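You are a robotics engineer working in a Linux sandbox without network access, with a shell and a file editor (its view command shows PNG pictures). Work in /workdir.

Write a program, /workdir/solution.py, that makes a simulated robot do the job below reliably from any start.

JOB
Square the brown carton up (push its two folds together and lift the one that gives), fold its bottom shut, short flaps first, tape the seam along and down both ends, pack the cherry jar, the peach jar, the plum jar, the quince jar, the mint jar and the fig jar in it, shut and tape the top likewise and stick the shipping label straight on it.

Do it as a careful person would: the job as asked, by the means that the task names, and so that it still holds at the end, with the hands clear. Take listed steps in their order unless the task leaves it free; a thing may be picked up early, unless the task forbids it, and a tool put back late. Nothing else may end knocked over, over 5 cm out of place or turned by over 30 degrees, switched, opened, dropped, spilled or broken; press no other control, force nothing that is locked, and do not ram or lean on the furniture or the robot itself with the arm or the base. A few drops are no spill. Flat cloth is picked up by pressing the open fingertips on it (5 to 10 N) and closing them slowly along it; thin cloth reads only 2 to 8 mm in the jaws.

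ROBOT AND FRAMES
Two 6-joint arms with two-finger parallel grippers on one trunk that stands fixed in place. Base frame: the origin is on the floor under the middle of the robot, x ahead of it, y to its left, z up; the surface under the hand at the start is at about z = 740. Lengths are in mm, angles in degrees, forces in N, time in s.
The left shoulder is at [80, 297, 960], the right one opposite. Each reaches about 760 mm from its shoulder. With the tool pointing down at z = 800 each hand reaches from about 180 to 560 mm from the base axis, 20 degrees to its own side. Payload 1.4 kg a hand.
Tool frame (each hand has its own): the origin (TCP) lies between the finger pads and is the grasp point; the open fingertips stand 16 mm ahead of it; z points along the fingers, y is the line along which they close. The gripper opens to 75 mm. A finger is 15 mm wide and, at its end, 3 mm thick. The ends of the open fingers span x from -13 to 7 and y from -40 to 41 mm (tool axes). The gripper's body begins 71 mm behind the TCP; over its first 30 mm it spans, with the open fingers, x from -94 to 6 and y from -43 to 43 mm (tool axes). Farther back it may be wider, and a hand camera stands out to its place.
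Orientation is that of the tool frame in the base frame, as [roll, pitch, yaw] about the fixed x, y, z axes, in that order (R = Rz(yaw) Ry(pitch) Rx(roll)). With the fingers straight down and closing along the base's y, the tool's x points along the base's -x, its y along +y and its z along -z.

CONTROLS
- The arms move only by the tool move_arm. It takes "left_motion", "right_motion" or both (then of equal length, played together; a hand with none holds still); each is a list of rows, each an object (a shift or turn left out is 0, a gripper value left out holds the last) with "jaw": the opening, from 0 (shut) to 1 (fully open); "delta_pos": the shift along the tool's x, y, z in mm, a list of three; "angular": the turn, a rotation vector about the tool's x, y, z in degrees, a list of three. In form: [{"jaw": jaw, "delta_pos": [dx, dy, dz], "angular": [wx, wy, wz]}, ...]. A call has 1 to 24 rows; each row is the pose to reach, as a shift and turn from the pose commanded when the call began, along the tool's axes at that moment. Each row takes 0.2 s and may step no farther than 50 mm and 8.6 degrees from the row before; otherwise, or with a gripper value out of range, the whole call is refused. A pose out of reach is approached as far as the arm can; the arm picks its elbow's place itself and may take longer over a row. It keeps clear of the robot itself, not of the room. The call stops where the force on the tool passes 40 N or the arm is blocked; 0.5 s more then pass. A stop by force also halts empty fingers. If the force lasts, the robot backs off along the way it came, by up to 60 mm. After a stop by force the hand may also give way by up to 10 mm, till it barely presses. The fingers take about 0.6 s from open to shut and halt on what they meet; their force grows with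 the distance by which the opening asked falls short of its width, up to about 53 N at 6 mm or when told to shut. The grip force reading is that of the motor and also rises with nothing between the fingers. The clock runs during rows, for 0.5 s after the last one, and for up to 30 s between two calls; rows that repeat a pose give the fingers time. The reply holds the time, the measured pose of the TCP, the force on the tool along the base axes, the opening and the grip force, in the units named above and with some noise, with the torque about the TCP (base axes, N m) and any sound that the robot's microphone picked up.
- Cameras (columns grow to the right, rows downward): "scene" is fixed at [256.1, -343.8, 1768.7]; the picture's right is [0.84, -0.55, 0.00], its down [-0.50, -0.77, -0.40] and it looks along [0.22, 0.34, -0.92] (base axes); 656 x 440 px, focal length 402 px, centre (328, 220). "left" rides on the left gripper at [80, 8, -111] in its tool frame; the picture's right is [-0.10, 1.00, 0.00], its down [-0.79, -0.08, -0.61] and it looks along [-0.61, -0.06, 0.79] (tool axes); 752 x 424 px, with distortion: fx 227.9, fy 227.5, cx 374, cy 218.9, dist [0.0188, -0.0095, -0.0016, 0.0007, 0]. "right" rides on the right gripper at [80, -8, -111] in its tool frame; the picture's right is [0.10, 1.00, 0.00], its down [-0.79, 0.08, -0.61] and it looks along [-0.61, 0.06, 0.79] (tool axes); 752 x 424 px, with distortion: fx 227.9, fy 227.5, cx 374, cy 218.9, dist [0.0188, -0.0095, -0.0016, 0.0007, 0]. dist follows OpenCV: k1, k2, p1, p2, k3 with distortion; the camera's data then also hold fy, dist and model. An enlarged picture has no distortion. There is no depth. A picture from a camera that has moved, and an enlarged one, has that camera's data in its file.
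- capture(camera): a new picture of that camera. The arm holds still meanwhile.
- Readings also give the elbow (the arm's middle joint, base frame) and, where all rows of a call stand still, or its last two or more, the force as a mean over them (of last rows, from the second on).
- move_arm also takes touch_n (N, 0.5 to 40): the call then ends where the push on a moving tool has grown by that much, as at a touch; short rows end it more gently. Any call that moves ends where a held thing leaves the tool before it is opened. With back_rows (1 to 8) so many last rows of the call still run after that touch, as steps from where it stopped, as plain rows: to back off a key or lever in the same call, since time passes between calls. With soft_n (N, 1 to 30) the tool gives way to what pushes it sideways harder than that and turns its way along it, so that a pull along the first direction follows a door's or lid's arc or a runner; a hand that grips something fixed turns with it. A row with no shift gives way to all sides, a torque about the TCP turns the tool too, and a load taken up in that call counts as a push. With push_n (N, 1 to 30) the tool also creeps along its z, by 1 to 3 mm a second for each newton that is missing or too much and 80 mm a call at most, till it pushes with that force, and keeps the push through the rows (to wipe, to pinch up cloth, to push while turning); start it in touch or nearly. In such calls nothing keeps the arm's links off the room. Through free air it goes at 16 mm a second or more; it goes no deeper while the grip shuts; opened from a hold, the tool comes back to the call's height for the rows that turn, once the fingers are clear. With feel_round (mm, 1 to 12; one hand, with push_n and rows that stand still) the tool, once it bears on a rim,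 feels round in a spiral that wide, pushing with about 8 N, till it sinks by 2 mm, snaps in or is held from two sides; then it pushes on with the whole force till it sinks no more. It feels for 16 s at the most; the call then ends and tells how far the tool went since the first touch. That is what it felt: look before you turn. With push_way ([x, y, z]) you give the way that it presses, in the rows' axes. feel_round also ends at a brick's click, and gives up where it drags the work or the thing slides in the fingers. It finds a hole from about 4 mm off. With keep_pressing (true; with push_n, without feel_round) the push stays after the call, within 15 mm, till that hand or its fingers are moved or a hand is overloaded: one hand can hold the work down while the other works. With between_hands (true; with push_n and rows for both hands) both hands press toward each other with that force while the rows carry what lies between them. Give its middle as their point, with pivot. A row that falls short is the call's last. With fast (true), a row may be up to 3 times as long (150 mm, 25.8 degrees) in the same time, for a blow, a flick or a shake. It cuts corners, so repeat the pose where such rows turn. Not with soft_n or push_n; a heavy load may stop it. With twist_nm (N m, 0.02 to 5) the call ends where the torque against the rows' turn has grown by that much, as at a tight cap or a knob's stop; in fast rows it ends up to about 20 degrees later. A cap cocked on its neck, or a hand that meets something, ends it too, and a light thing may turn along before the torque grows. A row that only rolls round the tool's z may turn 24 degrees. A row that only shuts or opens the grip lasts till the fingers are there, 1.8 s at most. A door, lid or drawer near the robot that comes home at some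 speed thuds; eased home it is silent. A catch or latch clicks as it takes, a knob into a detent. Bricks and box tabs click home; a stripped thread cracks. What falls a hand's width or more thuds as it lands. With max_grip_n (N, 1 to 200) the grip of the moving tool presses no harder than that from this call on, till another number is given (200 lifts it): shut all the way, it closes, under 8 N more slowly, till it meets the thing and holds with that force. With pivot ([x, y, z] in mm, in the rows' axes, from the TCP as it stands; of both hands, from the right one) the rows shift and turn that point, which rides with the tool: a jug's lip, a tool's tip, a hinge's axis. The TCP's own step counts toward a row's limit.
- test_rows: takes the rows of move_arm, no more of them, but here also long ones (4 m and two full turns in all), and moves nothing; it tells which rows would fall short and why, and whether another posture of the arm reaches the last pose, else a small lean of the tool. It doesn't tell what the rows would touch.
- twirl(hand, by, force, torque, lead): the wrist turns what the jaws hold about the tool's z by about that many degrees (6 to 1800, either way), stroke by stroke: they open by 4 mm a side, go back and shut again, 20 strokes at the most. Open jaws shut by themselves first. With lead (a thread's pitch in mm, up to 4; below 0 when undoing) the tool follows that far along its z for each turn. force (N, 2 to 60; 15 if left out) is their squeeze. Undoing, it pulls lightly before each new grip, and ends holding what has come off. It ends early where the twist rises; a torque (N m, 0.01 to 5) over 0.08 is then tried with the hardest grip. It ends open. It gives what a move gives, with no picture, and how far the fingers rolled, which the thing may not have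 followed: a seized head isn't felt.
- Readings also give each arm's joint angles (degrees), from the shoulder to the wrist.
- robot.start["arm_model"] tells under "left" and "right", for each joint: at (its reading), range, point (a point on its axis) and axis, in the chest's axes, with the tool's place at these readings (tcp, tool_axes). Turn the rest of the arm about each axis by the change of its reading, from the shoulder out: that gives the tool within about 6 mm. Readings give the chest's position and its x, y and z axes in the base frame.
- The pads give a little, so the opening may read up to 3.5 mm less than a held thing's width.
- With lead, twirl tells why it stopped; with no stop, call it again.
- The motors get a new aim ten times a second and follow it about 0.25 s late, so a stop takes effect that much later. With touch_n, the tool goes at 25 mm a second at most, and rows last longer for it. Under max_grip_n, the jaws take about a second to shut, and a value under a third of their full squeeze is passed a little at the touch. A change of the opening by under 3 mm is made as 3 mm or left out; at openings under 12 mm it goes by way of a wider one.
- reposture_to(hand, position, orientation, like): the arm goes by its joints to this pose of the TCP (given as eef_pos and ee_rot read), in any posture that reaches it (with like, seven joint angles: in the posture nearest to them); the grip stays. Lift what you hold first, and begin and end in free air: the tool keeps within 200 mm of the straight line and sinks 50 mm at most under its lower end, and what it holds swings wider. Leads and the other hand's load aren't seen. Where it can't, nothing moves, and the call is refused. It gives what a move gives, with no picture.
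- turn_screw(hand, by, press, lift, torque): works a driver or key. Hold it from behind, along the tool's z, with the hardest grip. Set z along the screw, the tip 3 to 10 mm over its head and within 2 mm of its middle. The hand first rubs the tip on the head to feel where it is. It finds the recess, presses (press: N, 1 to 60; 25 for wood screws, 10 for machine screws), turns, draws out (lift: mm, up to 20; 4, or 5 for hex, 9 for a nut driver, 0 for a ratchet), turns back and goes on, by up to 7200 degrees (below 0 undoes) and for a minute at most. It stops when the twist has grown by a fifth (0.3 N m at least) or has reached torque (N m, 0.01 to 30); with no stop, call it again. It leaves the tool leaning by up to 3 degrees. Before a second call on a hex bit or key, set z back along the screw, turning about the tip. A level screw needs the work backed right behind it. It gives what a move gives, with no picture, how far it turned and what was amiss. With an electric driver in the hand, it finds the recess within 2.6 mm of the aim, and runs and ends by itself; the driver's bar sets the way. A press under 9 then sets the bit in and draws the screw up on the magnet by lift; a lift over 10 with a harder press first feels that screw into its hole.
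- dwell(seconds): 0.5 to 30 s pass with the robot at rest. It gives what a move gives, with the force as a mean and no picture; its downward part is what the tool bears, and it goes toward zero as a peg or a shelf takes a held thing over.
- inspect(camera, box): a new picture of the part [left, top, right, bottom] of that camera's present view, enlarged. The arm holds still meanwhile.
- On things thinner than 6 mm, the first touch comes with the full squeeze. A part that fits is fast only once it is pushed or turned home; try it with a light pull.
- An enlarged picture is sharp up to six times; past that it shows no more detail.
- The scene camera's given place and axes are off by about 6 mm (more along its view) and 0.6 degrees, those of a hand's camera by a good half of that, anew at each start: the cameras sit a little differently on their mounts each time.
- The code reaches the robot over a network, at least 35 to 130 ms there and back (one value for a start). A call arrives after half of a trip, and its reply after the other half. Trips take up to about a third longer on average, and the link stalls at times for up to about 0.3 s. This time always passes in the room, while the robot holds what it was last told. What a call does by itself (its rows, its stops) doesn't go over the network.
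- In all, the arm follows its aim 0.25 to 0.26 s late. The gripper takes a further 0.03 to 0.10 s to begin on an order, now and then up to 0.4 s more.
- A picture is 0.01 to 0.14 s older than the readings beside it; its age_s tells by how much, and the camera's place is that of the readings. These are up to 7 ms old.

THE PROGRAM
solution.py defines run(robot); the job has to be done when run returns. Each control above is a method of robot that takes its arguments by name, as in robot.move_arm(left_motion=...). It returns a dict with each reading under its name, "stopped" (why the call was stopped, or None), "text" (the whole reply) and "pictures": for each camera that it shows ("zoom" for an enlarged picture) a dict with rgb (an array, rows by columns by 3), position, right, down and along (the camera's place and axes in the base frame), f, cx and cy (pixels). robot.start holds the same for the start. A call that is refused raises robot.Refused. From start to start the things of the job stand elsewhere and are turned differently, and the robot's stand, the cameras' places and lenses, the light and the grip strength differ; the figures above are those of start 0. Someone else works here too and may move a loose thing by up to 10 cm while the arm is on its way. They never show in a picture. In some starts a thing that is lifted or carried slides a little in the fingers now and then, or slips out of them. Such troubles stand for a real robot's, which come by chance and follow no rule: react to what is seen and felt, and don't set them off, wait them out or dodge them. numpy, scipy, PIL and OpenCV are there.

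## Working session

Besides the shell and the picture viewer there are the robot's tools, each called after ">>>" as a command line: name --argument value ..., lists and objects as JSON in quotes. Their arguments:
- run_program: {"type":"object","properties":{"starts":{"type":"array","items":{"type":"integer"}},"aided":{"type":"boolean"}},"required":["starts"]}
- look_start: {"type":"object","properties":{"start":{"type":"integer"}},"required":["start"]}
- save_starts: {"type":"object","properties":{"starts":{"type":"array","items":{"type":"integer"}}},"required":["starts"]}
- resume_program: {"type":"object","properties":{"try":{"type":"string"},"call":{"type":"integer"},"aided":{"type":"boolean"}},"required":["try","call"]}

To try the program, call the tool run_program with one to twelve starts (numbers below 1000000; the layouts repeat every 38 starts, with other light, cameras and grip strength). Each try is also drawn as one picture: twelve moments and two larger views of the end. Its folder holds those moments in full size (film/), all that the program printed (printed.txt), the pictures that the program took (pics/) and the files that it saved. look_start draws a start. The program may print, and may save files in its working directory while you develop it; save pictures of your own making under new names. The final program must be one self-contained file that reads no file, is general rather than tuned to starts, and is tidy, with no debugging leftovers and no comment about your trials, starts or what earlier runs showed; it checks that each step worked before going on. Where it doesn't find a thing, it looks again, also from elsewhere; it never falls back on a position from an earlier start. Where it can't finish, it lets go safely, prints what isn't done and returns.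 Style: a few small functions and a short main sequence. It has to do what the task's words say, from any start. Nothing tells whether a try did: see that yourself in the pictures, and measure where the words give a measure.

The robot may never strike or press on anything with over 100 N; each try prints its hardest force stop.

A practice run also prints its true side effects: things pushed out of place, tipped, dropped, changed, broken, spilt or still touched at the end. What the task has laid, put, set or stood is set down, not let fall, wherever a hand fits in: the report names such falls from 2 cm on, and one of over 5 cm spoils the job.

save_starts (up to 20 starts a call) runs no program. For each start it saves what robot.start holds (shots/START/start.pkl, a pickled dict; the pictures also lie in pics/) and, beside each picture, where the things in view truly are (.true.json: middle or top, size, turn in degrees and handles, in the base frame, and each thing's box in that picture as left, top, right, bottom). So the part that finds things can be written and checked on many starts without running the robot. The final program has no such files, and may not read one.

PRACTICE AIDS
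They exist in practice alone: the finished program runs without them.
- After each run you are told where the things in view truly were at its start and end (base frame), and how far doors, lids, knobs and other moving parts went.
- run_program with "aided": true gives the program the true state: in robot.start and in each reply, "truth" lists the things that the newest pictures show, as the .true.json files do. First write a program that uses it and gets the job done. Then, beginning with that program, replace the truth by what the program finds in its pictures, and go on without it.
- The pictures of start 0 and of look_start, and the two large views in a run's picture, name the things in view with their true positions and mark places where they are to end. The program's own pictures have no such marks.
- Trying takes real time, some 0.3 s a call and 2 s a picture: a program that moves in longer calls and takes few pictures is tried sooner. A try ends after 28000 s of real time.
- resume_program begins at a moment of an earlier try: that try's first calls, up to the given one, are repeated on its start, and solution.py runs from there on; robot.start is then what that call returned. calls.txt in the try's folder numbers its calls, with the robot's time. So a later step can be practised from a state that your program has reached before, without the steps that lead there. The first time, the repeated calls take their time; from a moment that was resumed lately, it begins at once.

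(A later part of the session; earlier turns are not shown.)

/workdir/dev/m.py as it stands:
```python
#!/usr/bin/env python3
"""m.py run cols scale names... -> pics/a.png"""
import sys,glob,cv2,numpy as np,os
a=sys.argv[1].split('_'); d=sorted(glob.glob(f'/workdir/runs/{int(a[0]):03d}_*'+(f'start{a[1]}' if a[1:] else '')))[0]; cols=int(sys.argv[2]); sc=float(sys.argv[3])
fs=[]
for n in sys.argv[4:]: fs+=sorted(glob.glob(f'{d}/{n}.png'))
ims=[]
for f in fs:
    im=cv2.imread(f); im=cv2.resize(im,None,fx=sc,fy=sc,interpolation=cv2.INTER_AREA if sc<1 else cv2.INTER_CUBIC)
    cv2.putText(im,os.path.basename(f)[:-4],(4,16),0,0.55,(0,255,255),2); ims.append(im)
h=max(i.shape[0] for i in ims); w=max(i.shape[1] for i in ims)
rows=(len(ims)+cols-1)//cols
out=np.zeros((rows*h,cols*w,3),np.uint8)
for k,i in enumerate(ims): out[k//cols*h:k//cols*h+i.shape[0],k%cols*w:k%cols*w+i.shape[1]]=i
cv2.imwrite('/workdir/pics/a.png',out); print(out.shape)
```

View /workdir/pics/a.png

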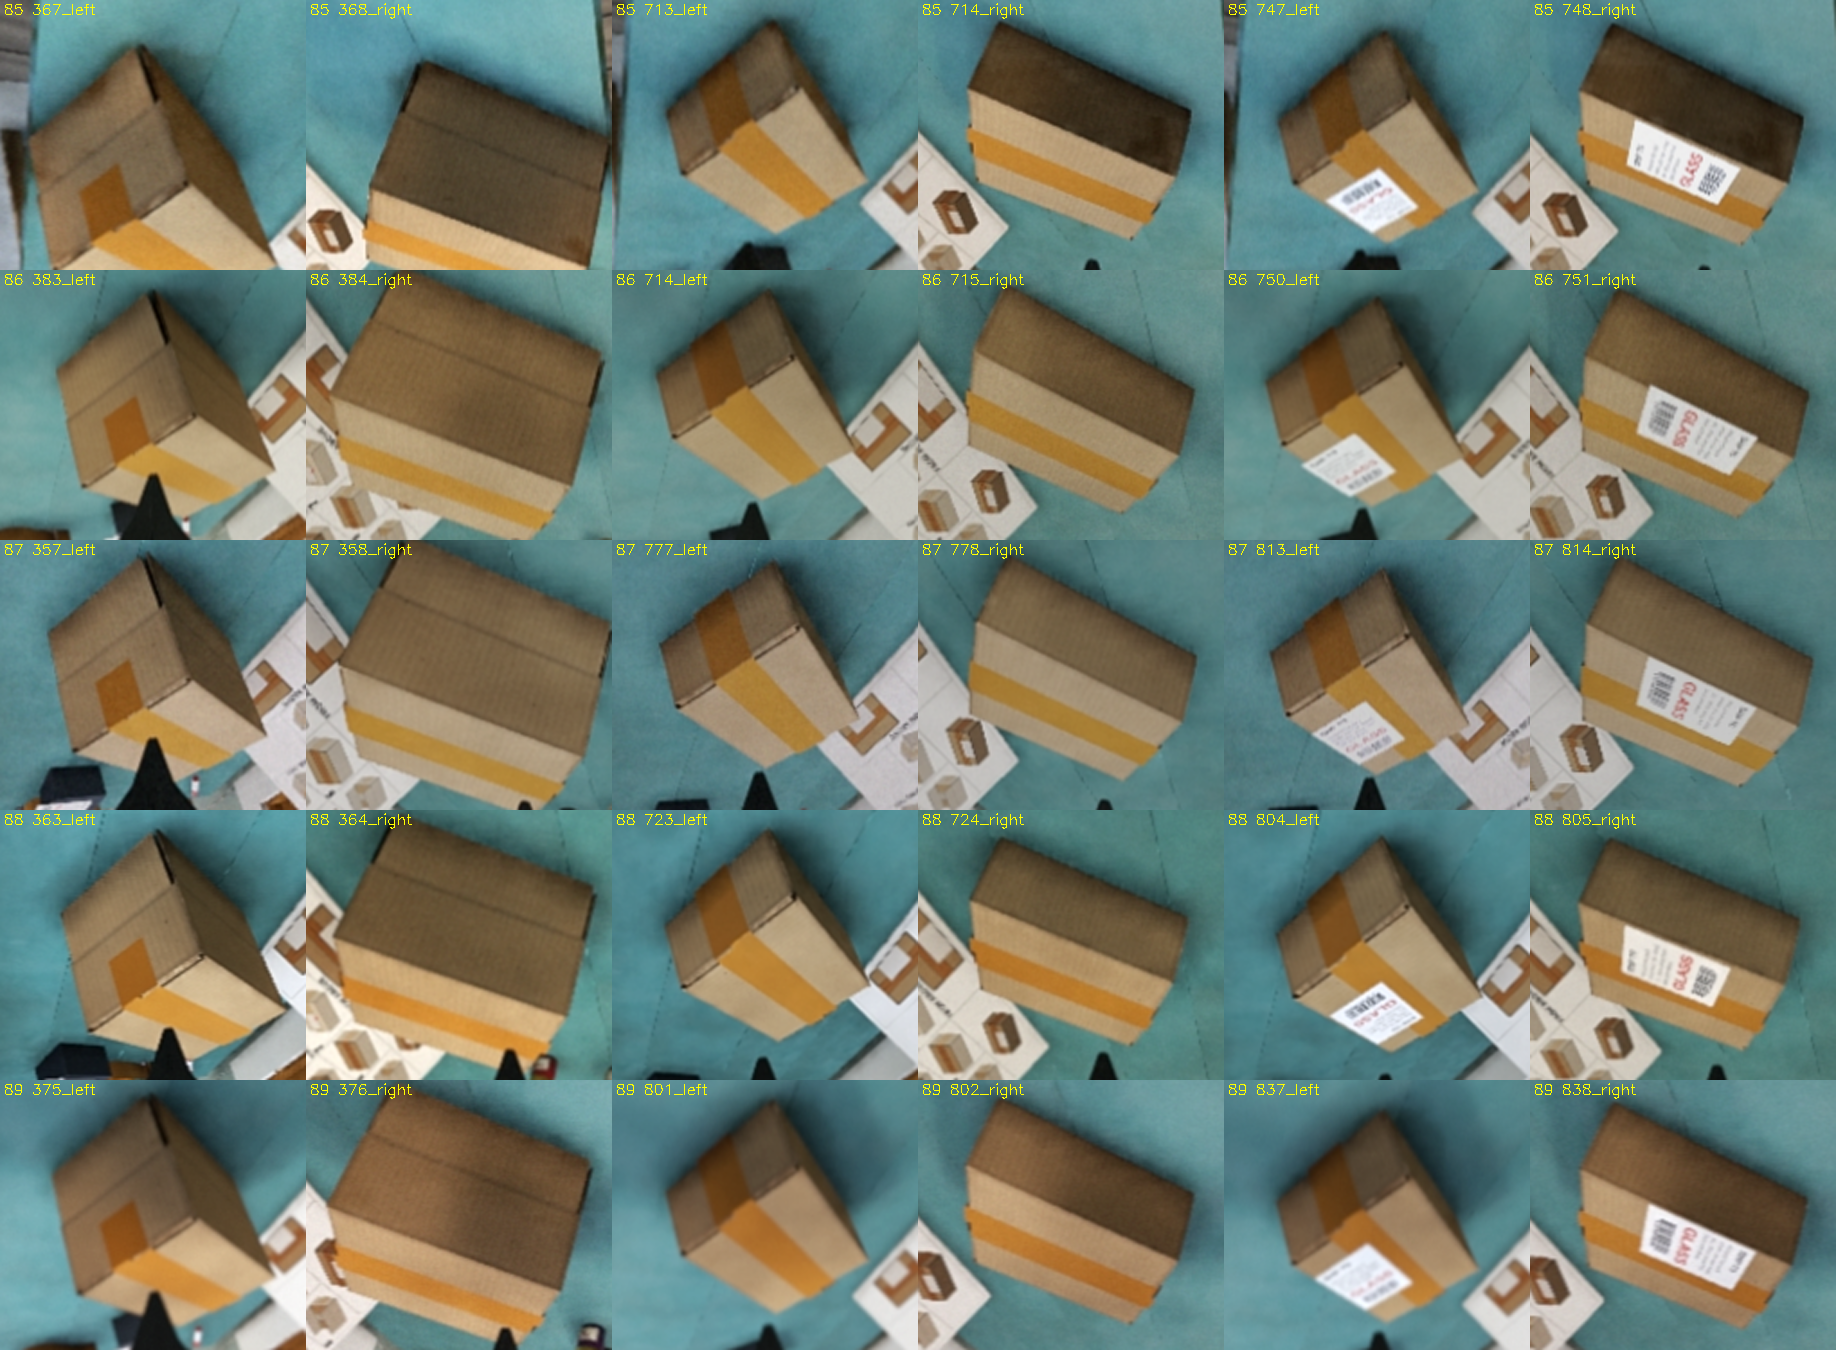

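```bash
cd /workdir && python3 src/chk.py 125 90 92 93 94; cat src/chk.py; ls runs/125_start91 runs/125_start91/film; cat runs/125_start91/printed.txt | tail -40
```

```text
90 [379, 714]
92 [394, 740]
93 [381, 727]
94 [345, 701]
"""chk.py RUN s1 s2 ...: rest views after each taping and at the end"""
import sys,glob,cv2,numpy as np,json
run=sys.argv[1]; rows=[]
def crop(f):
    im=cv2.imread(f); b,g,r=cv2.GaussianBlur(im,(0,0),2).astype(float).transpose(2,0,1); t=r+g+b+20
    m=((r-b)/t>.05)&((r-g)/t<.2); teal=((b-r)/t>.04)&((g-r)/t>.04)
    hull=np.zeros(m.shape,np.uint8); n,l,st,c=cv2.connectedComponentsWithStats(cv2.morphologyEx(np.uint8(teal),cv2.MORPH_OPEN,np.ones((7,7))))
    cv2.fillConvexPoly(hull,cv2.convexHull(np.argwhere(l==1+st[1:,4].argmax())[:,::-1].astype(np.int32)),1)
    n,l,st,c=cv2.connectedComponentsWithStats(cv2.morphologyEx(np.uint8(m&(hull>0)),cv2.MORPH_OPEN,np.ones((9,9))))
    u,v=c[1+(st[1:,4]/(1+(np.linalg.norm(c[1:]-(374,150),axis=1)/120)**4)).argmax()] if n>1 else (374,150)
    o=cv2.getRectSubPix(im,(170,150),(u,v)); o=np.clip(o*(115/max(o.mean(),1)),0,255).astype(np.uint8)
    o=cv2.resize(o,None,fx=1.8,fy=1.8,interpolation=cv2.INTER_CUBIC); cv2.putText(o,f.split('start')[1].replace('/pics/',' ')[:-4],(3,14),0,.5,(0,255,255),1); return o
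for s in sys.argv[2:]:
    fs=sorted(glob.glob(f'/workdir/runs/{run}_start{s}/pics/*t.png'),key=lambda f:int(f.split('/')[-1].split('_')[0])); n=[int(f.split('/')[-1].split('_')[0]) for f in fs]
    ks=[k for k in range(1,len(fs)-2) if n[k]-n[k-1]>=25 and n[k]>230 and 'right' in fs[k] and 'right' in fs[k-1] and 'left' in fs[k+1]]
    last=max(k for k in range(len(fs)) if 'left' in fs[k]); print(s,[n[k] for k in ks])
    ks=(ks+ks)[:2] if len(ks)<2 else [ks[0],ks[-1]]
    rows.append(np.hstack([crop(fs[k+j]) for k in ks for j in (1,2)]+[crop(fs[last]),crop(fs[last+1])]))
cv2.imwrite('/workdir/pics/a.png',np.vstack(rows))
runs/125_start91:
calls.txt
film
film.png
pics
printed.txt
solution.py

runs/125_start91/film:
00_0s.png
01_40s.png
02_85s.png
03_150s.png
04_213s.png
05_303s.png
06_423s.png
07_583s.png
08_805s.png
09_960s.png
10_1127s.png
11_1269s.png
turn_over: the carton was not found
turn_over: the carton was not found
turn_over: the carton was not found
turn_over: the carton was not found
turn_over: the carton was not found
turn_over: the carton was not found
turn_over: the carton was not found
turn_over: the carton was not found
turn_over: the carton was not found
turn_over: the carton was not found
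not done: turn_over, pack_jars, fold_top_shorts, fold_top_longs, tape_seam, stick_label, return_gun
```

View /workdir/pics/a.png

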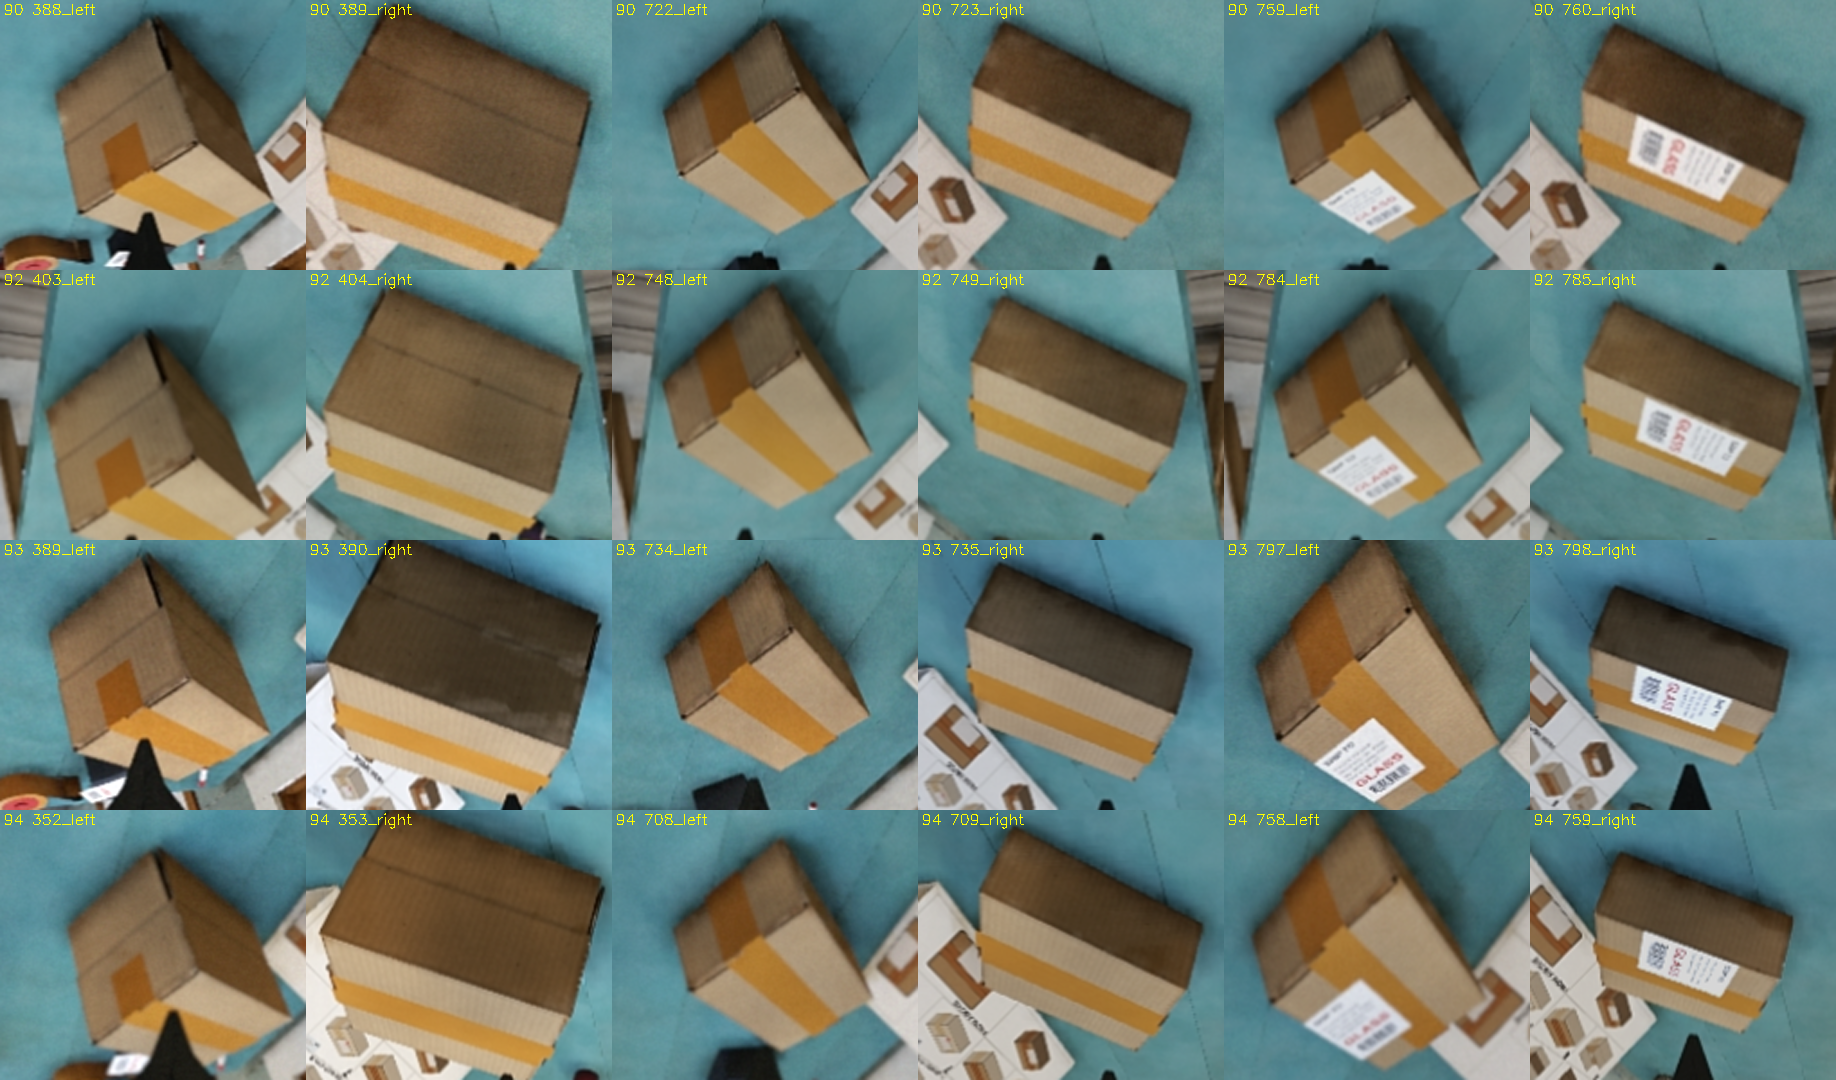

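View /workdir/runs/125_start91/film.png

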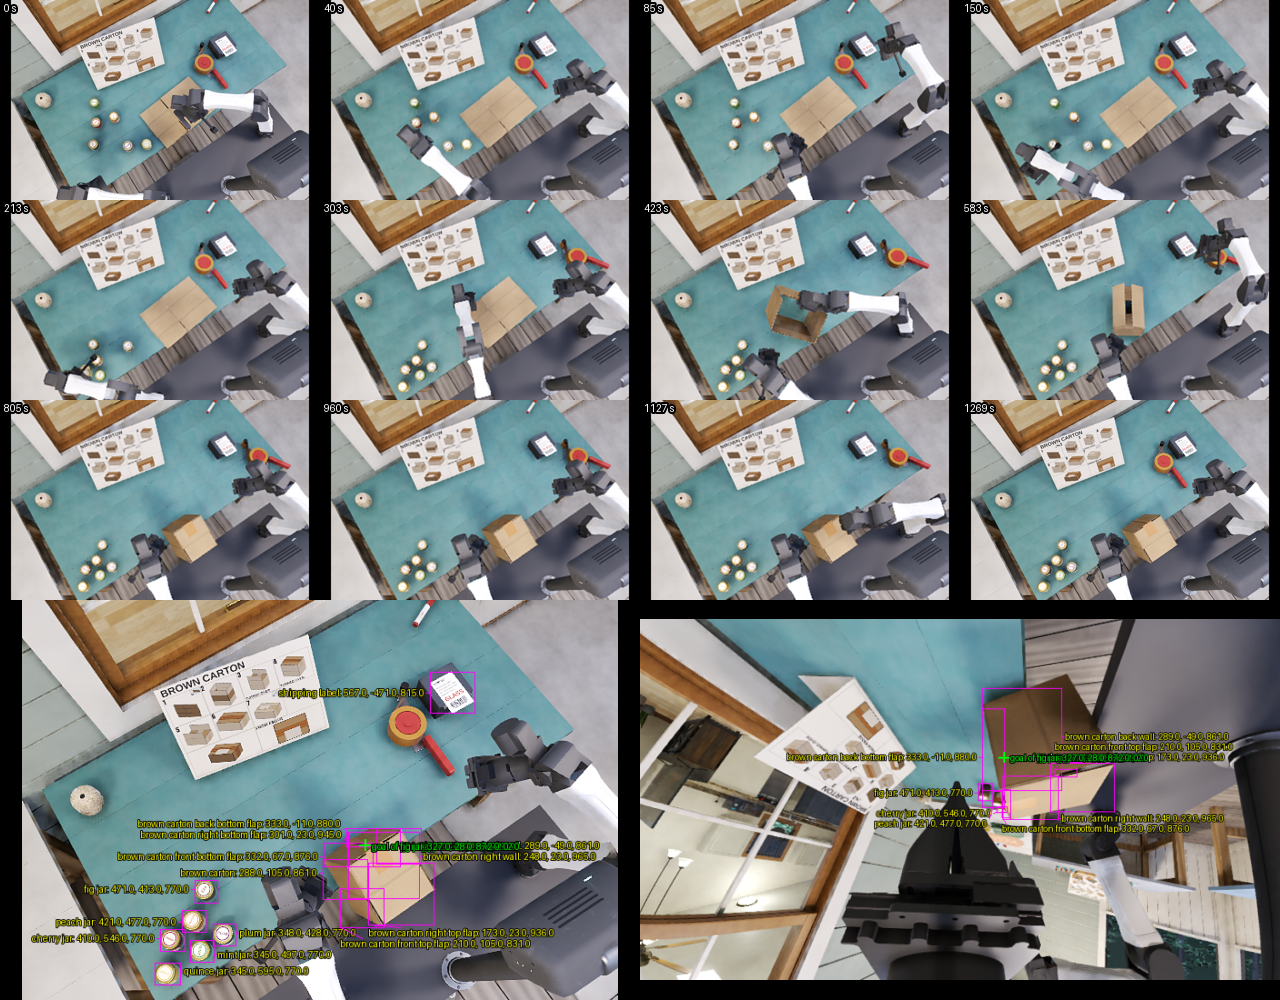

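```bash
cd /workdir && cat src/shift.py; ls runs/125_start91/pics | grep png | tr '\n' ' '
```

```text
# ---------------------------------------------------------------- moving the carton

OUT = np.array([-Y, X, Y, -X])
HUG_SPOT = vec(5, 0, 16)
HUG_AXES = {side: frame(-0.72 * k * Y - 0.69 * Z, -X) @ rot(Y, -7) for side, k in SIGN.items()}
HUG_OUT = {side: k * HUG_AXES[side][1] for side, k in SIGN.items()}


def level(carton):
    """The level frame at the carton's middle that all work on it is given in."""
    return placed(*carton.state[:3], carton.pose()[2, 3])


def shell(carton):
    """Points on the carton in its level frame, and on the ground that it needs to turn on."""
    points = skin(*carton.bounds()) @ carton.axes.T
    return np.vstack([points, disc(0, 0, points[:, 2].min(), min(norm(points[:, :2], axis=1).max(), 135))])


def drags():
    """Holds with a fingertip of each hand pressed on the flat carton."""
    return [{side: pose((0, 0, 0), rot(Z, a)) @ touching((0, k * min(108 / (abs(sincos(a)[0]) + 0.01), 130), 5 - k), rot(X, -22 * k) @ rot(Y, -lean) @ DOWN)
             for side, k in SIGN.items()} for a in (-80, -60, -40, -20, 0, 20, 40) for lean in (5, 22)]


def pinch(k, lean):
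    return pose(76.7 * OUT[k] + 88 * Z, rot(Y, -lean) @ DOWN)


def pinches(carton):
    """Holds on one of the long flaps that stand up."""
    return [{side: pinch(k, lean)} for k in (0, 2) if abs(carton.state[4 + k]) < 25 for side in SIDES for lean in (10, 25, 38, -15, -35)]


def hugs(yaw, middle, swings):
    """Holds between both hands' fingertips on the long walls or, at a yaw of 90, the short ones; the wrists stand back by each pair of swings."""
    return [{side: pose((0, 0, 0), rot(Z, yaw)) @ held(middle + k * (115.5 if yaw else 80.5) * Y, rot(Y, swing) @ HUG_AXES[side], HUG_SPOT)
             for (side, k), swing in zip(SIGN.items(), pair)} for pair in swings]


def drag(cell, hold, path):
    for side, T in hold.items():
        cell.travel(side, raised(path[0] @ T, 30), jaw=0)
    confirm(cell)
    cell.press({side: path[0] @ T for side, T in hold.items()}, dict.fromkeys(hold, -7 * Z))
    cell.move({side: path[0] @ T for side, T in hold.items()}, push={side: 4 * unit((path[-1] @ T - path[0] @ T)[:3, 3] + 1e-6) - 7 * Z for side, T in hold.items()})
    cell.move({side: [F @ T for F in path] for side, T in hold.items()}, step=12, hold=2)
    cell.lift(40, *hold)


def carry(cell, hold, path):
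    (side, T), = hold.items()
    cell.travel(side, raised(path[0] @ T, 70), jaw=64)
    confirm(cell)
    cell.go(side, path[0] @ T, step=15)
    cell.grip(side, 0)
    cell.go(side, *[raised(F @ T, 3) for F in path], path[-1] @ T, step=15)
    for _ in range(3):
        cell.go(side, push=cell.arm[side].push + 0.3 * cell.arm[side].behind() * (1, 1, 0), hold=1)
    cell.go(side, push=0 * Z, hold=1)
    cell.grip(side, 30)
    cell.go(side, raised(cell.goal(side), 70))


def hug(cell, hold, path):
    def both(places, off=0, force=0, **options):
        cell.move({side: [F @ T @ pose(off * HUG_OUT[side]) for F in places] for side, T in hold.items()},
                  push={side: -force * (places[-1] @ T)[:3, :3] @ HUG_OUT[side] for side, T in hold.items()}, **options)

    for side, T in hold.items():
        cell.travel(side, path[0] @ T @ pose(35 * HUG_OUT[side]), jaw=0)
        cell.arm[side].spot = HUG_SPOT
    confirm(cell)
    both(path[:1], 3, step=10)
    both(path[:1] * 4, force=15)
    both(path, force=15, step=15)
    both(path[-1:] * 4)
    both(path[-1:], 35, step=10)
    for arm in cell.arm.values():
        arm.unload()


def carton_place(cell, needs, body, z, feet, spots=None):
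    """The best place near the carton's present one for these needs, or the best of these spots, and its ease."""
    carton = cell.room.carton
    if spots is None:
        spots = grid(np.arange(270, 600, 15), np.arange(-200, 201, 20), np.arange(-112.5, 38, 7.5) + 60 * carton.axes[2, 1].round())
        spots = carton_place(cell, needs, body, z, feet, spots)[0] + spread((10, 20, 5), (5, 10, 2.5))
    costs = norm(spots[:, :2] - carton.state[:2], axis=1) / 80 + np.abs(spots[:, 2] - carton.state[2]) / 30
    return cell.best_place(spots, z, needs, body, [carton], feet, costs)


def footing(carton):
    return 0.75 * skin(*carton.bounds()) @ carton.axes.T


def ways_to_move(carton):
    """The movers and holds that suit the carton as it is. An open tube would fold up in a hug."""
    if carton.state[3] > 172:
        return [(drag, hold) for hold in drags()]
    shut, swings = max(carton.state[[4, 6]].min(), carton.state[8]) > 40, grid(*[(-50, -35, -20, -5, 15)] * 2)
    middles = [(0, vec(0, 0, -60))] if carton.axes[2, 2] < 0.5 else [(0, 0 * X), (0, -35 * X), (0, 35 * X), (0, -70 * X), (90, 0 * X)]
    return [(carry, hold) for hold in pinches(carton)] + [(hug, hold) for yaw, middle in middles for hold in hugs(yaw, middle, swings) if shut]


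def plan_shift(cell, ways, needs, body, then=(), spots=None):
    """The way that takes the carton to the best place for the needs and for these further moves: mover, hold, place and ease."""
    carton, F, plans = cell.room.carton, level(cell.room.carton), []
    for mover, hold in ways:
        near = [(side, P) for side, T in hold.items() for P in (T, T @ pose(35 * HUG_OUT[side]) if mover is hug else raised(T, 70))]
        first = min(cell.ease(side, F @ T, [carton]) for side, T in near)
        if first > 0:
            held_needs = near + [(side, move @ T) for side, T in hold.items() for move in then]
            feet = np.vstack([footing(carton), *[at(move, -55 * Z) for move in then]])
            place, ease = carton_place(cell, needs + held_needs, body, F[2, 3], feet, spots)
            plans.append((mover, hold, place, min(ease, 3 * first + 2)))
            if plans[-1][3] > 14:
                break
    return max(plans + [(None, None, None, -np.inf)], key=lambda plan: plan[3] + (plan[0] is carry))


def path_to(carton, place):
    return list(frames(np.linspace(carton.state[:3], place, 9), level(carton)[2, 3]))


def plan_stage(cell, needs, body, in_stages):
    """The way to the best place for the needs or, if it takes two holds to drag the carton there, to halfway."""
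    carton, ways = cell.room.carton, ways_to_move(cell.room.carton)
    direct = plan_shift(cell, ways, needs, body)
    if in_stages and direct[0] is drag and direct[3] < 5:
        ideal, best = carton_place(cell, needs, body, level(carton)[2, 3], footing(carton))
        halfway = plan_shift(cell, ways, [], shell(carton), spots=(carton.state[:3] + ideal) / 2 + spread((45, 45, 5), (15, 15, 5)))
        if best > max(direct[3], 0) + 3 and halfway[3] > 3:
            return *halfway[:3], best
    return direct


def bring(cell, needs, body=np.zeros((0, 3)), enough=7, least=-5):
    """Moves the carton until the hands' needs, and these points of what they carry, fit where it stands. Returns its level frame."""
    carton, miss = cell.room.carton, 0
    for tries_left in range(5, -1, -1):
        ease = carton_place(cell, needs, np.vstack([body, 0 * Z]), level(carton)[2, 3], footing(carton), carton.state[None, :3])[1]
        if ease > enough or not tries_left:
            break
        mover, hold, place, better = plan_stage(cell, needs, np.vstack([body, shell(carton)]), tries_left > 3)
        if better < ease + 2 or better < 2 < ease:
            break
        aim = place + miss
        mover(cell, hold, path_to(carton, aim))
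        carton.state[:3] = aim
        see_carton(cell)
        miss = 0.7 * np.clip(aim - carton.state[:3], (-20, -20, -6), (20, 20, 6))
    if ease < least:
        raise Trouble('there is no room to work on the carton')
    return level(carton)


def resting(F, points):
    """The pose F, raised or lowered until the lowest of these points in it is on the table."""
    return raised(F, TABLE - at(F, points)[:, 2].min())


def tumble(carton, axle):
    """The poses, in the carton's level frame, through which it swings a quarter turn about this rising axle, hangs, and is set down."""
    points = corners(*carton.bounds()) @ carton.axes.T
    poses = [raised(resting(held(axle, rot(Y, angle), axle), points), -level(carton)[2, 3]) for angle in range(0, 91, 5)]
    heights = np.array([at(P, axle)[2] for P in poses])
    swing = [raised(P, lift) for P, lift in zip(poses, np.maximum.accumulate(heights) - heights + np.linspace(8, 14, len(poses)))]
    return swing + swing[-1:] * 8 + [raised(poses[-1], 20), raised(poses[-1], 8), raised(poses[-1], -3)]


def tip_over(cell):
    """Turns the carton a quarter turn away from the robot. It is held behind its centre of mass, so that its weight swings it the same way."""
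    carton = cell.room.carton
    lying = carton.axes[2, 2] < 0.5
    axle = vec(-30, 0, 0) if lying else vec(-32, 0, -6)
    holds, moves = hugs(0, axle, ((-62, -40), (-55, -48), (-45, -58), (-35, -35))), tumble(carton, axle)
    bring(cell, [(side, T @ pose(off * HUG_OUT[side])) for side, T in holds[1].items() for off in (0, 35)], enough=2 if lying else 7)
    body = np.vstack([at(move, shell(carton)) for move in moves[::6] + moves[-1:]])
    _, hold, place, ease = plan_shift(cell, [(hug, hold) for hold in holds], [], body, [moves[10], moves[18], moves[-1]])
    if ease < 0:
        raise Trouble('there is no room to turn the carton over')
    path = path_to(carton, place)
    end, form = (*(path[-1] @ moves[-1])[:2, 3], place[2]), carton.state[3:]
    carton.else_forms = [(np.eye(3), np.r_[end, form]), (rot(Y, 90), np.r_[end, form]), (np.eye(3), np.r_[end, 180 - form[0], form[[5, 8, 7, 6, 1, 4, 3, 2]]])]
    hug(cell, hold, [path[0], *[raised(F, 8) for F in path], *[path[-1] @ move for move in moves]])
    carton.axes, carton.state = carton.else_forms.pop(1 + lying)
    see_carton(cell)


def turn_over(cell):
    for _ in range(4):
        if cell.room.carton.state[8] < 45:
            tip_over(cell)
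    if cell.room.carton.state[8] < 45:
        raise Trouble('the carton does not turn over')
000_left.png 000_right.png 000_scene.png 002_left.png 003_right.png 006_left.png 009_left.png 011_left.png 014_left.png 016_left.png 019_left.png 021_left.png 024_left.png 026_left.png 029_left.png 031_left.png 036_right.png 039_right.png 041_right.png 044_right.png 046_right.png 049_right.png 051_right.png 054_right.png 056_right.png 059_right.png 061_right.png 067_left.png 082_left.png 098_left.png 113_left.png 130_left.png 144_left.png 159_right.png 174_left.png 175_right.png 185_left.png 186_right.png 189_left.png 190_right.png 257_left.png 258_right.png 261_left.png 262_right.png 273_left.png 274_right.png 277_left.png 278_right.png 302_left.png 303_right.png 305_left.png 306_right.png 318_left.png 319_right.png 322_left.png 323_right.png 342_left.png 343_right.png 347_right.png 355_left.png 356_right.png 362_right.png 392_right.png 400_left.png 401_right.png 404_left.png 405_right.png 414_left.png 415_right.png 418_left.png 419_right.png 430_left.png 431_right.png 433_left.png 436_right.png 445_left.png 446_right.png 448_left.png 451_right.png 460_left.png 461_right.png 463_left.png 466_right.png 475_left.png 476_right.png 478_left.png 481_right.png 490_left.png 491_right.png 493_left.png 496_right.png 505_left.png 506_right.png 508_left.png 511_right.png 519_left.png 520_right.png 523_left.png 526_right.png 534_left.png 535_right.png 537_left.png 541_right.png 549_left.png 550_right.png 552_left.png 555_right.png 564_left.png 565_right.png 567_left.png 570_right.png 579_right.png 
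```

```bash
cd /workdir && head -c 1500 runs/125_start91/calls.txt; echo; sed -n 370,470p runs/125_start91/calls.txt | cut -c1-200
```

```text
1 4.0 s move_arm
2 4.1 s capture
3 4.2 s capture
4 8.2 s move_arm
5 8.3 s capture
6 13.7 s move_arm
7 13.7 s capture
8 16.4 s move_arm
9 16.5 s capture
10 20.6 s move_arm
11 20.7 s capture
12 25.1 s move_arm
13 25.1 s capture
14 27.8 s move_arm
15 27.9 s capture
16 32.0 s move_arm
17 32.1 s capture
18 34.5 s move_arm
19 34.5 s capture
20 38.8 s move_arm
21 38.8 s capture
22 40.4 s move_arm
23 40.5 s capture
24 43.9 s move_arm
25 44.0 s capture
26 49.4 s move_arm
27 50.4 s move_arm
28 53.2 s move_arm
29 53.2 s capture
30 58.6 s move_arm
31 58.7 s capture
32 61.4 s move_arm
33 61.5 s capture
34 65.6 s move_arm
35 65.7 s capture
36 70.0 s move_arm
37 70.1 s capture
38 72.8 s move_arm
39 72.9 s capture
40 77.0 s move_arm
41 77.1 s capture
42 79.4 s move_arm
43 79.5 s capture
44 83.7 s move_arm
45 83.8 s capture
46 85.4 s move_arm
47 85.4 s capture
48 88.9 s move_arm
49 88.9 s capture
50 94.5 s move_arm
51 95.6 s move_arm
52 128.7 s move_arm
53 128.8 s capture
54 130.8 s move_arm
55 132.4 s move_arm
56 133.4 s move_arm
57 141.3 s move_arm
58 142.5 s move_arm
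59 143.4 s move_arm
60 144.4 s move_arm
61 145.8 s move_arm
62 147.3 s move_arm
63 148.7 s move_arm
64 150.1 s move_arm
65 155.5 s move_arm
66 155.5 s capture
67 157.6 s move_arm
68 159.2 s move_arm
69 160.1 s move_arm
70 166.4 s move_arm
71 167.6 s move_arm
72 168.6 s move_arm
73 169.6 s move_arm
74 170.9 s move_arm
75 172.4 s move_arm
76 173.8 s move_arm
77 175.2 s move_arm
78 179.3 s move_arm
79 179.4 s capture
80 181.4 s m
370 721.4 s capture
371 721.4 s capture
372 729.6 s move_arm
373 734.1 s move_arm
374 734.2 s capture
375 734.2 s capture
376 735.8 s move_arm
377 737.2 s move_arm
378 742.9 s move_arm
379 748.3 s move_arm
380 751.2 s move_arm
381 752.7 s move_arm
382 754.1 s move_arm
383 758.1 s move_arm
384 762.5 s move_arm
385 762.7 s capture
386 762.8 s capture
387 767.8 s move_arm
388 767.9 s capture
389 770.1 s move_arm
390 783.3 s move_arm
391 783.4 s capture
392 786.0 s move_arm
393 804.5 s move_arm
394 805.9 s move_arm
395 807.1 s move_arm
396 808.5 s move_arm
397 809.9 s move_arm
398 811.0 s move_arm
399 811.1 s capture
400 811.2 s capture
401 818.0 s move_arm
402 818.0 s capture
403 820.3 s move_arm
404 836.1 s move_arm
405 836.1 s capture
406 839.0 s move_arm
407 857.1 s move_arm
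408 857.9 s move_arm
409 859.1 s move_arm
410 860.6 s move_arm
411 861.7 s move_arm
412 862.5 s move_arm
413 862.6 s capture
414 862.7 s capture
415 869.3 s move_arm
416 869.3 s capture
417 871.6 s move_arm
418 888.9 s move_arm
419 889.0 s capture
420 891.6 s move_arm
421 910.2 s move_arm
422 911.0 s move_arm
423 912.2 s move_arm
424 913.7 s move_arm
425 914.9 s move_arm
426 915.6 s move_arm
427 915.7 s capture
428 915.8 s capture
429 922.3 s move_arm
430 922.4 s capture
431 924.6 s move_arm
432 941.8 s move_arm
433 941.9 s capture
434 944.5 s move_arm
435 959.9 s move_arm
436 961.3 s move_arm
437 962.5 s move_arm
438 963.8 s move_arm
439 965.0 s move_arm
440 966.2 s move_arm
441 966.2 s capture
442 966.3 s capture
443 972.4 s move_arm
444 972.4 s capture
445 974.7 s move_arm
446 991.4 s move_arm
447 991.5 s capture
448 994.1 s move_arm
449 1009.0 s move_arm
450 1009.8 s move_arm
451 1011.0 s move_arm
452 1012.4 s move_arm
453 1013.5 s move_arm
454 1014.3 s move_arm
455 1014.4 s capture
456 1014.4 s capture
457 1019.8 s move_arm
458 1019.8 s capture
459 1022.1 s move_arm
460 1036.2 s move_arm
461 1036.3 s capture
462 1039.0 s move_arm
463 1053.4 s move_arm
464 1054.9 s move_arm
465 1056.1 s move_arm
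466 1057.6 s move_arm
467 1058.8 s move_arm
468 1060.0 s move_arm
469 1060.0 s capture
470 1060.1 s capture
```

```bash
cd /workdir/src && ./m.py 3 0.8 125_start91/400_left 125_start91/401_right 125_start91/404_left 125_start91/405_right 125_start91/414_left 125_start91/415_right 125_start91/418_left 125_start91/419_right 125_start91/430_left 125_start91/431_right 125_start91/433_left 125_start91/436_right; cat m.py; sed -n 345,372p ../runs/125_start91/calls.txt
```

```text
#!/usr/bin/env python3
"""m.py cols scale run/name ... (globs) -> pics/a.png"""
import sys,glob,cv2,numpy as np
fs=[f for a in sys.argv[3:] for f in sorted(glob.glob('/workdir/runs/'+a+('' if '.' in a else '.jpg')))]; c=int(sys.argv[1]); s=float(sys.argv[2]); ims=[]
for f in fs:
    i=cv2.imread(f); h,w=int(440*s),int(700*s); k=min(h/i.shape[0],w/i.shape[1]); i=cv2.resize(i,None,fx=k,fy=k,interpolation=cv2.INTER_AREA)[:h,:w]
    o=np.zeros((h,w,3),np.uint8); o[:i.shape[0],:i.shape[1]]=i; cv2.putText(o,f[14:-4].replace('start',''),(3,13),0,.45,(0,255,255),1); ims.append(o)
while len(ims)%c: ims.append(ims[0]*0)
cv2.imwrite('/workdir/pics/a.png',np.vstack([np.hstack(ims[i:i+c]) for i in range(0,len(ims),c)]))
345 661.9 s move_arm
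346 663.9 s move_arm
347 671.2 s move_arm
348 676.7 s move_arm
349 678.3 s move_arm
350 678.3 s capture
351 680.5 s move_arm
352 681.9 s move_arm
353 683.2 s move_arm
354 684.6 s move_arm
355 690.1 s move_arm
356 695.5 s move_arm
357 695.6 s capture
358 695.7 s capture
359 700.7 s move_arm
360 705.1 s move_arm
361 705.2 s capture
362 705.3 s capture
363 707.0 s move_arm
364 708.4 s move_arm
365 710.9 s move_arm
366 712.2 s move_arm
367 713.6 s move_arm
368 717.9 s move_arm
369 721.3 s move_arm
370 721.4 s capture
371 721.4 s capture
372 729.6 s move_armTraceback (most recent call last):
  File "/workdir/src/./m.py", line 9, in <module>
    cv2.imwrite('/workdir/pics/a.png',np.vstack([np.hstack(ims[i:i+c]) for i in range(0,len(ims),c)]))
                                      ~~~~~~~~~^^^^^^^^^^^^^^^^^^^^^^^^^^^^^^^^^^^^^^^^^^^^^^^^^^^^^^
    return _nx.concatenate(arrs, 0, dtype=dtype, casting=casting)
           ~~~~~~~~~~~~~~~^^^^^^^^^^^^^^^^^^^^^^^^^^^^^^^^^^^^^^^
ValueError: need at least one array to concatenate
```

View /workdir/pics/a.png

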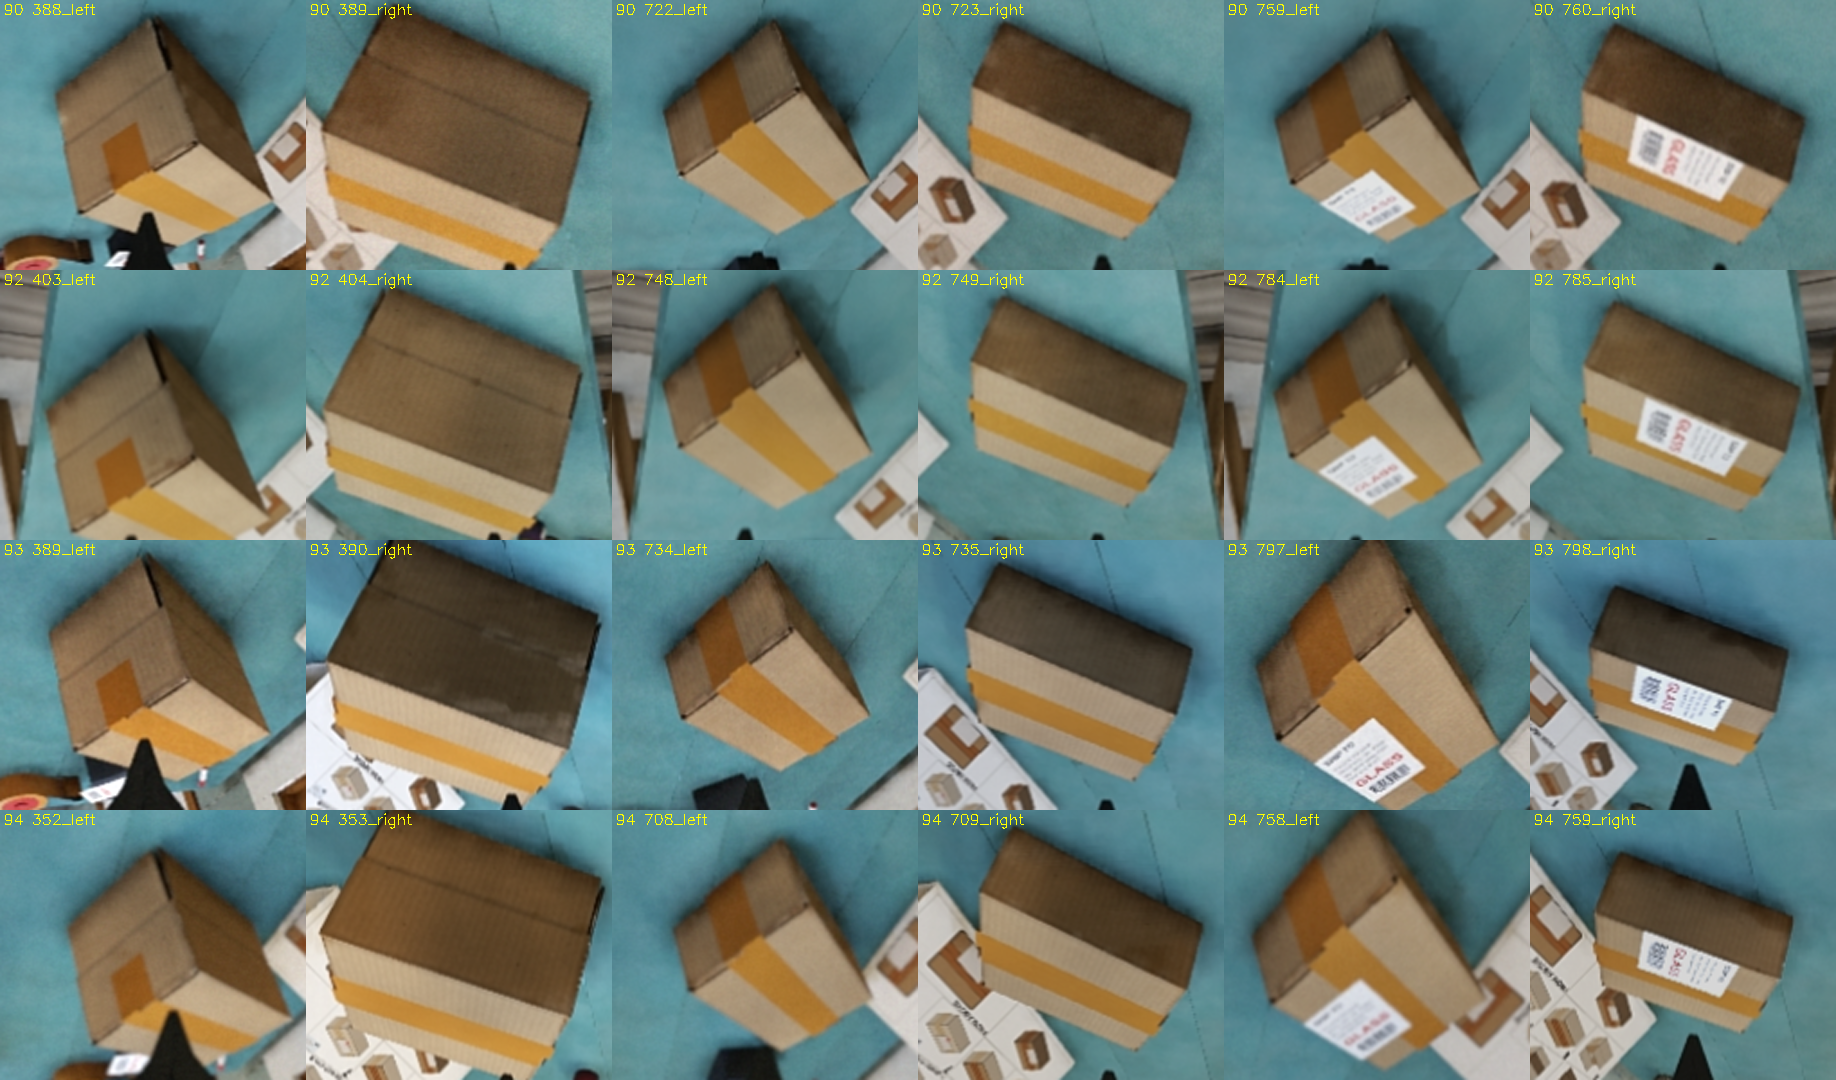

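```bash
cd /workdir/src && P=125_start91/pics; ./m.py 3 0.85 $P/400_left.png $P/401_right.png $P/404_left.png $P/405_right.png $P/414_left.png $P/415_right.png $P/418_left.png $P/419_right.png $P/430_left.png $P/431_right.png $P/433_left.png $P/436_right.png
```

```text
(no output)
```

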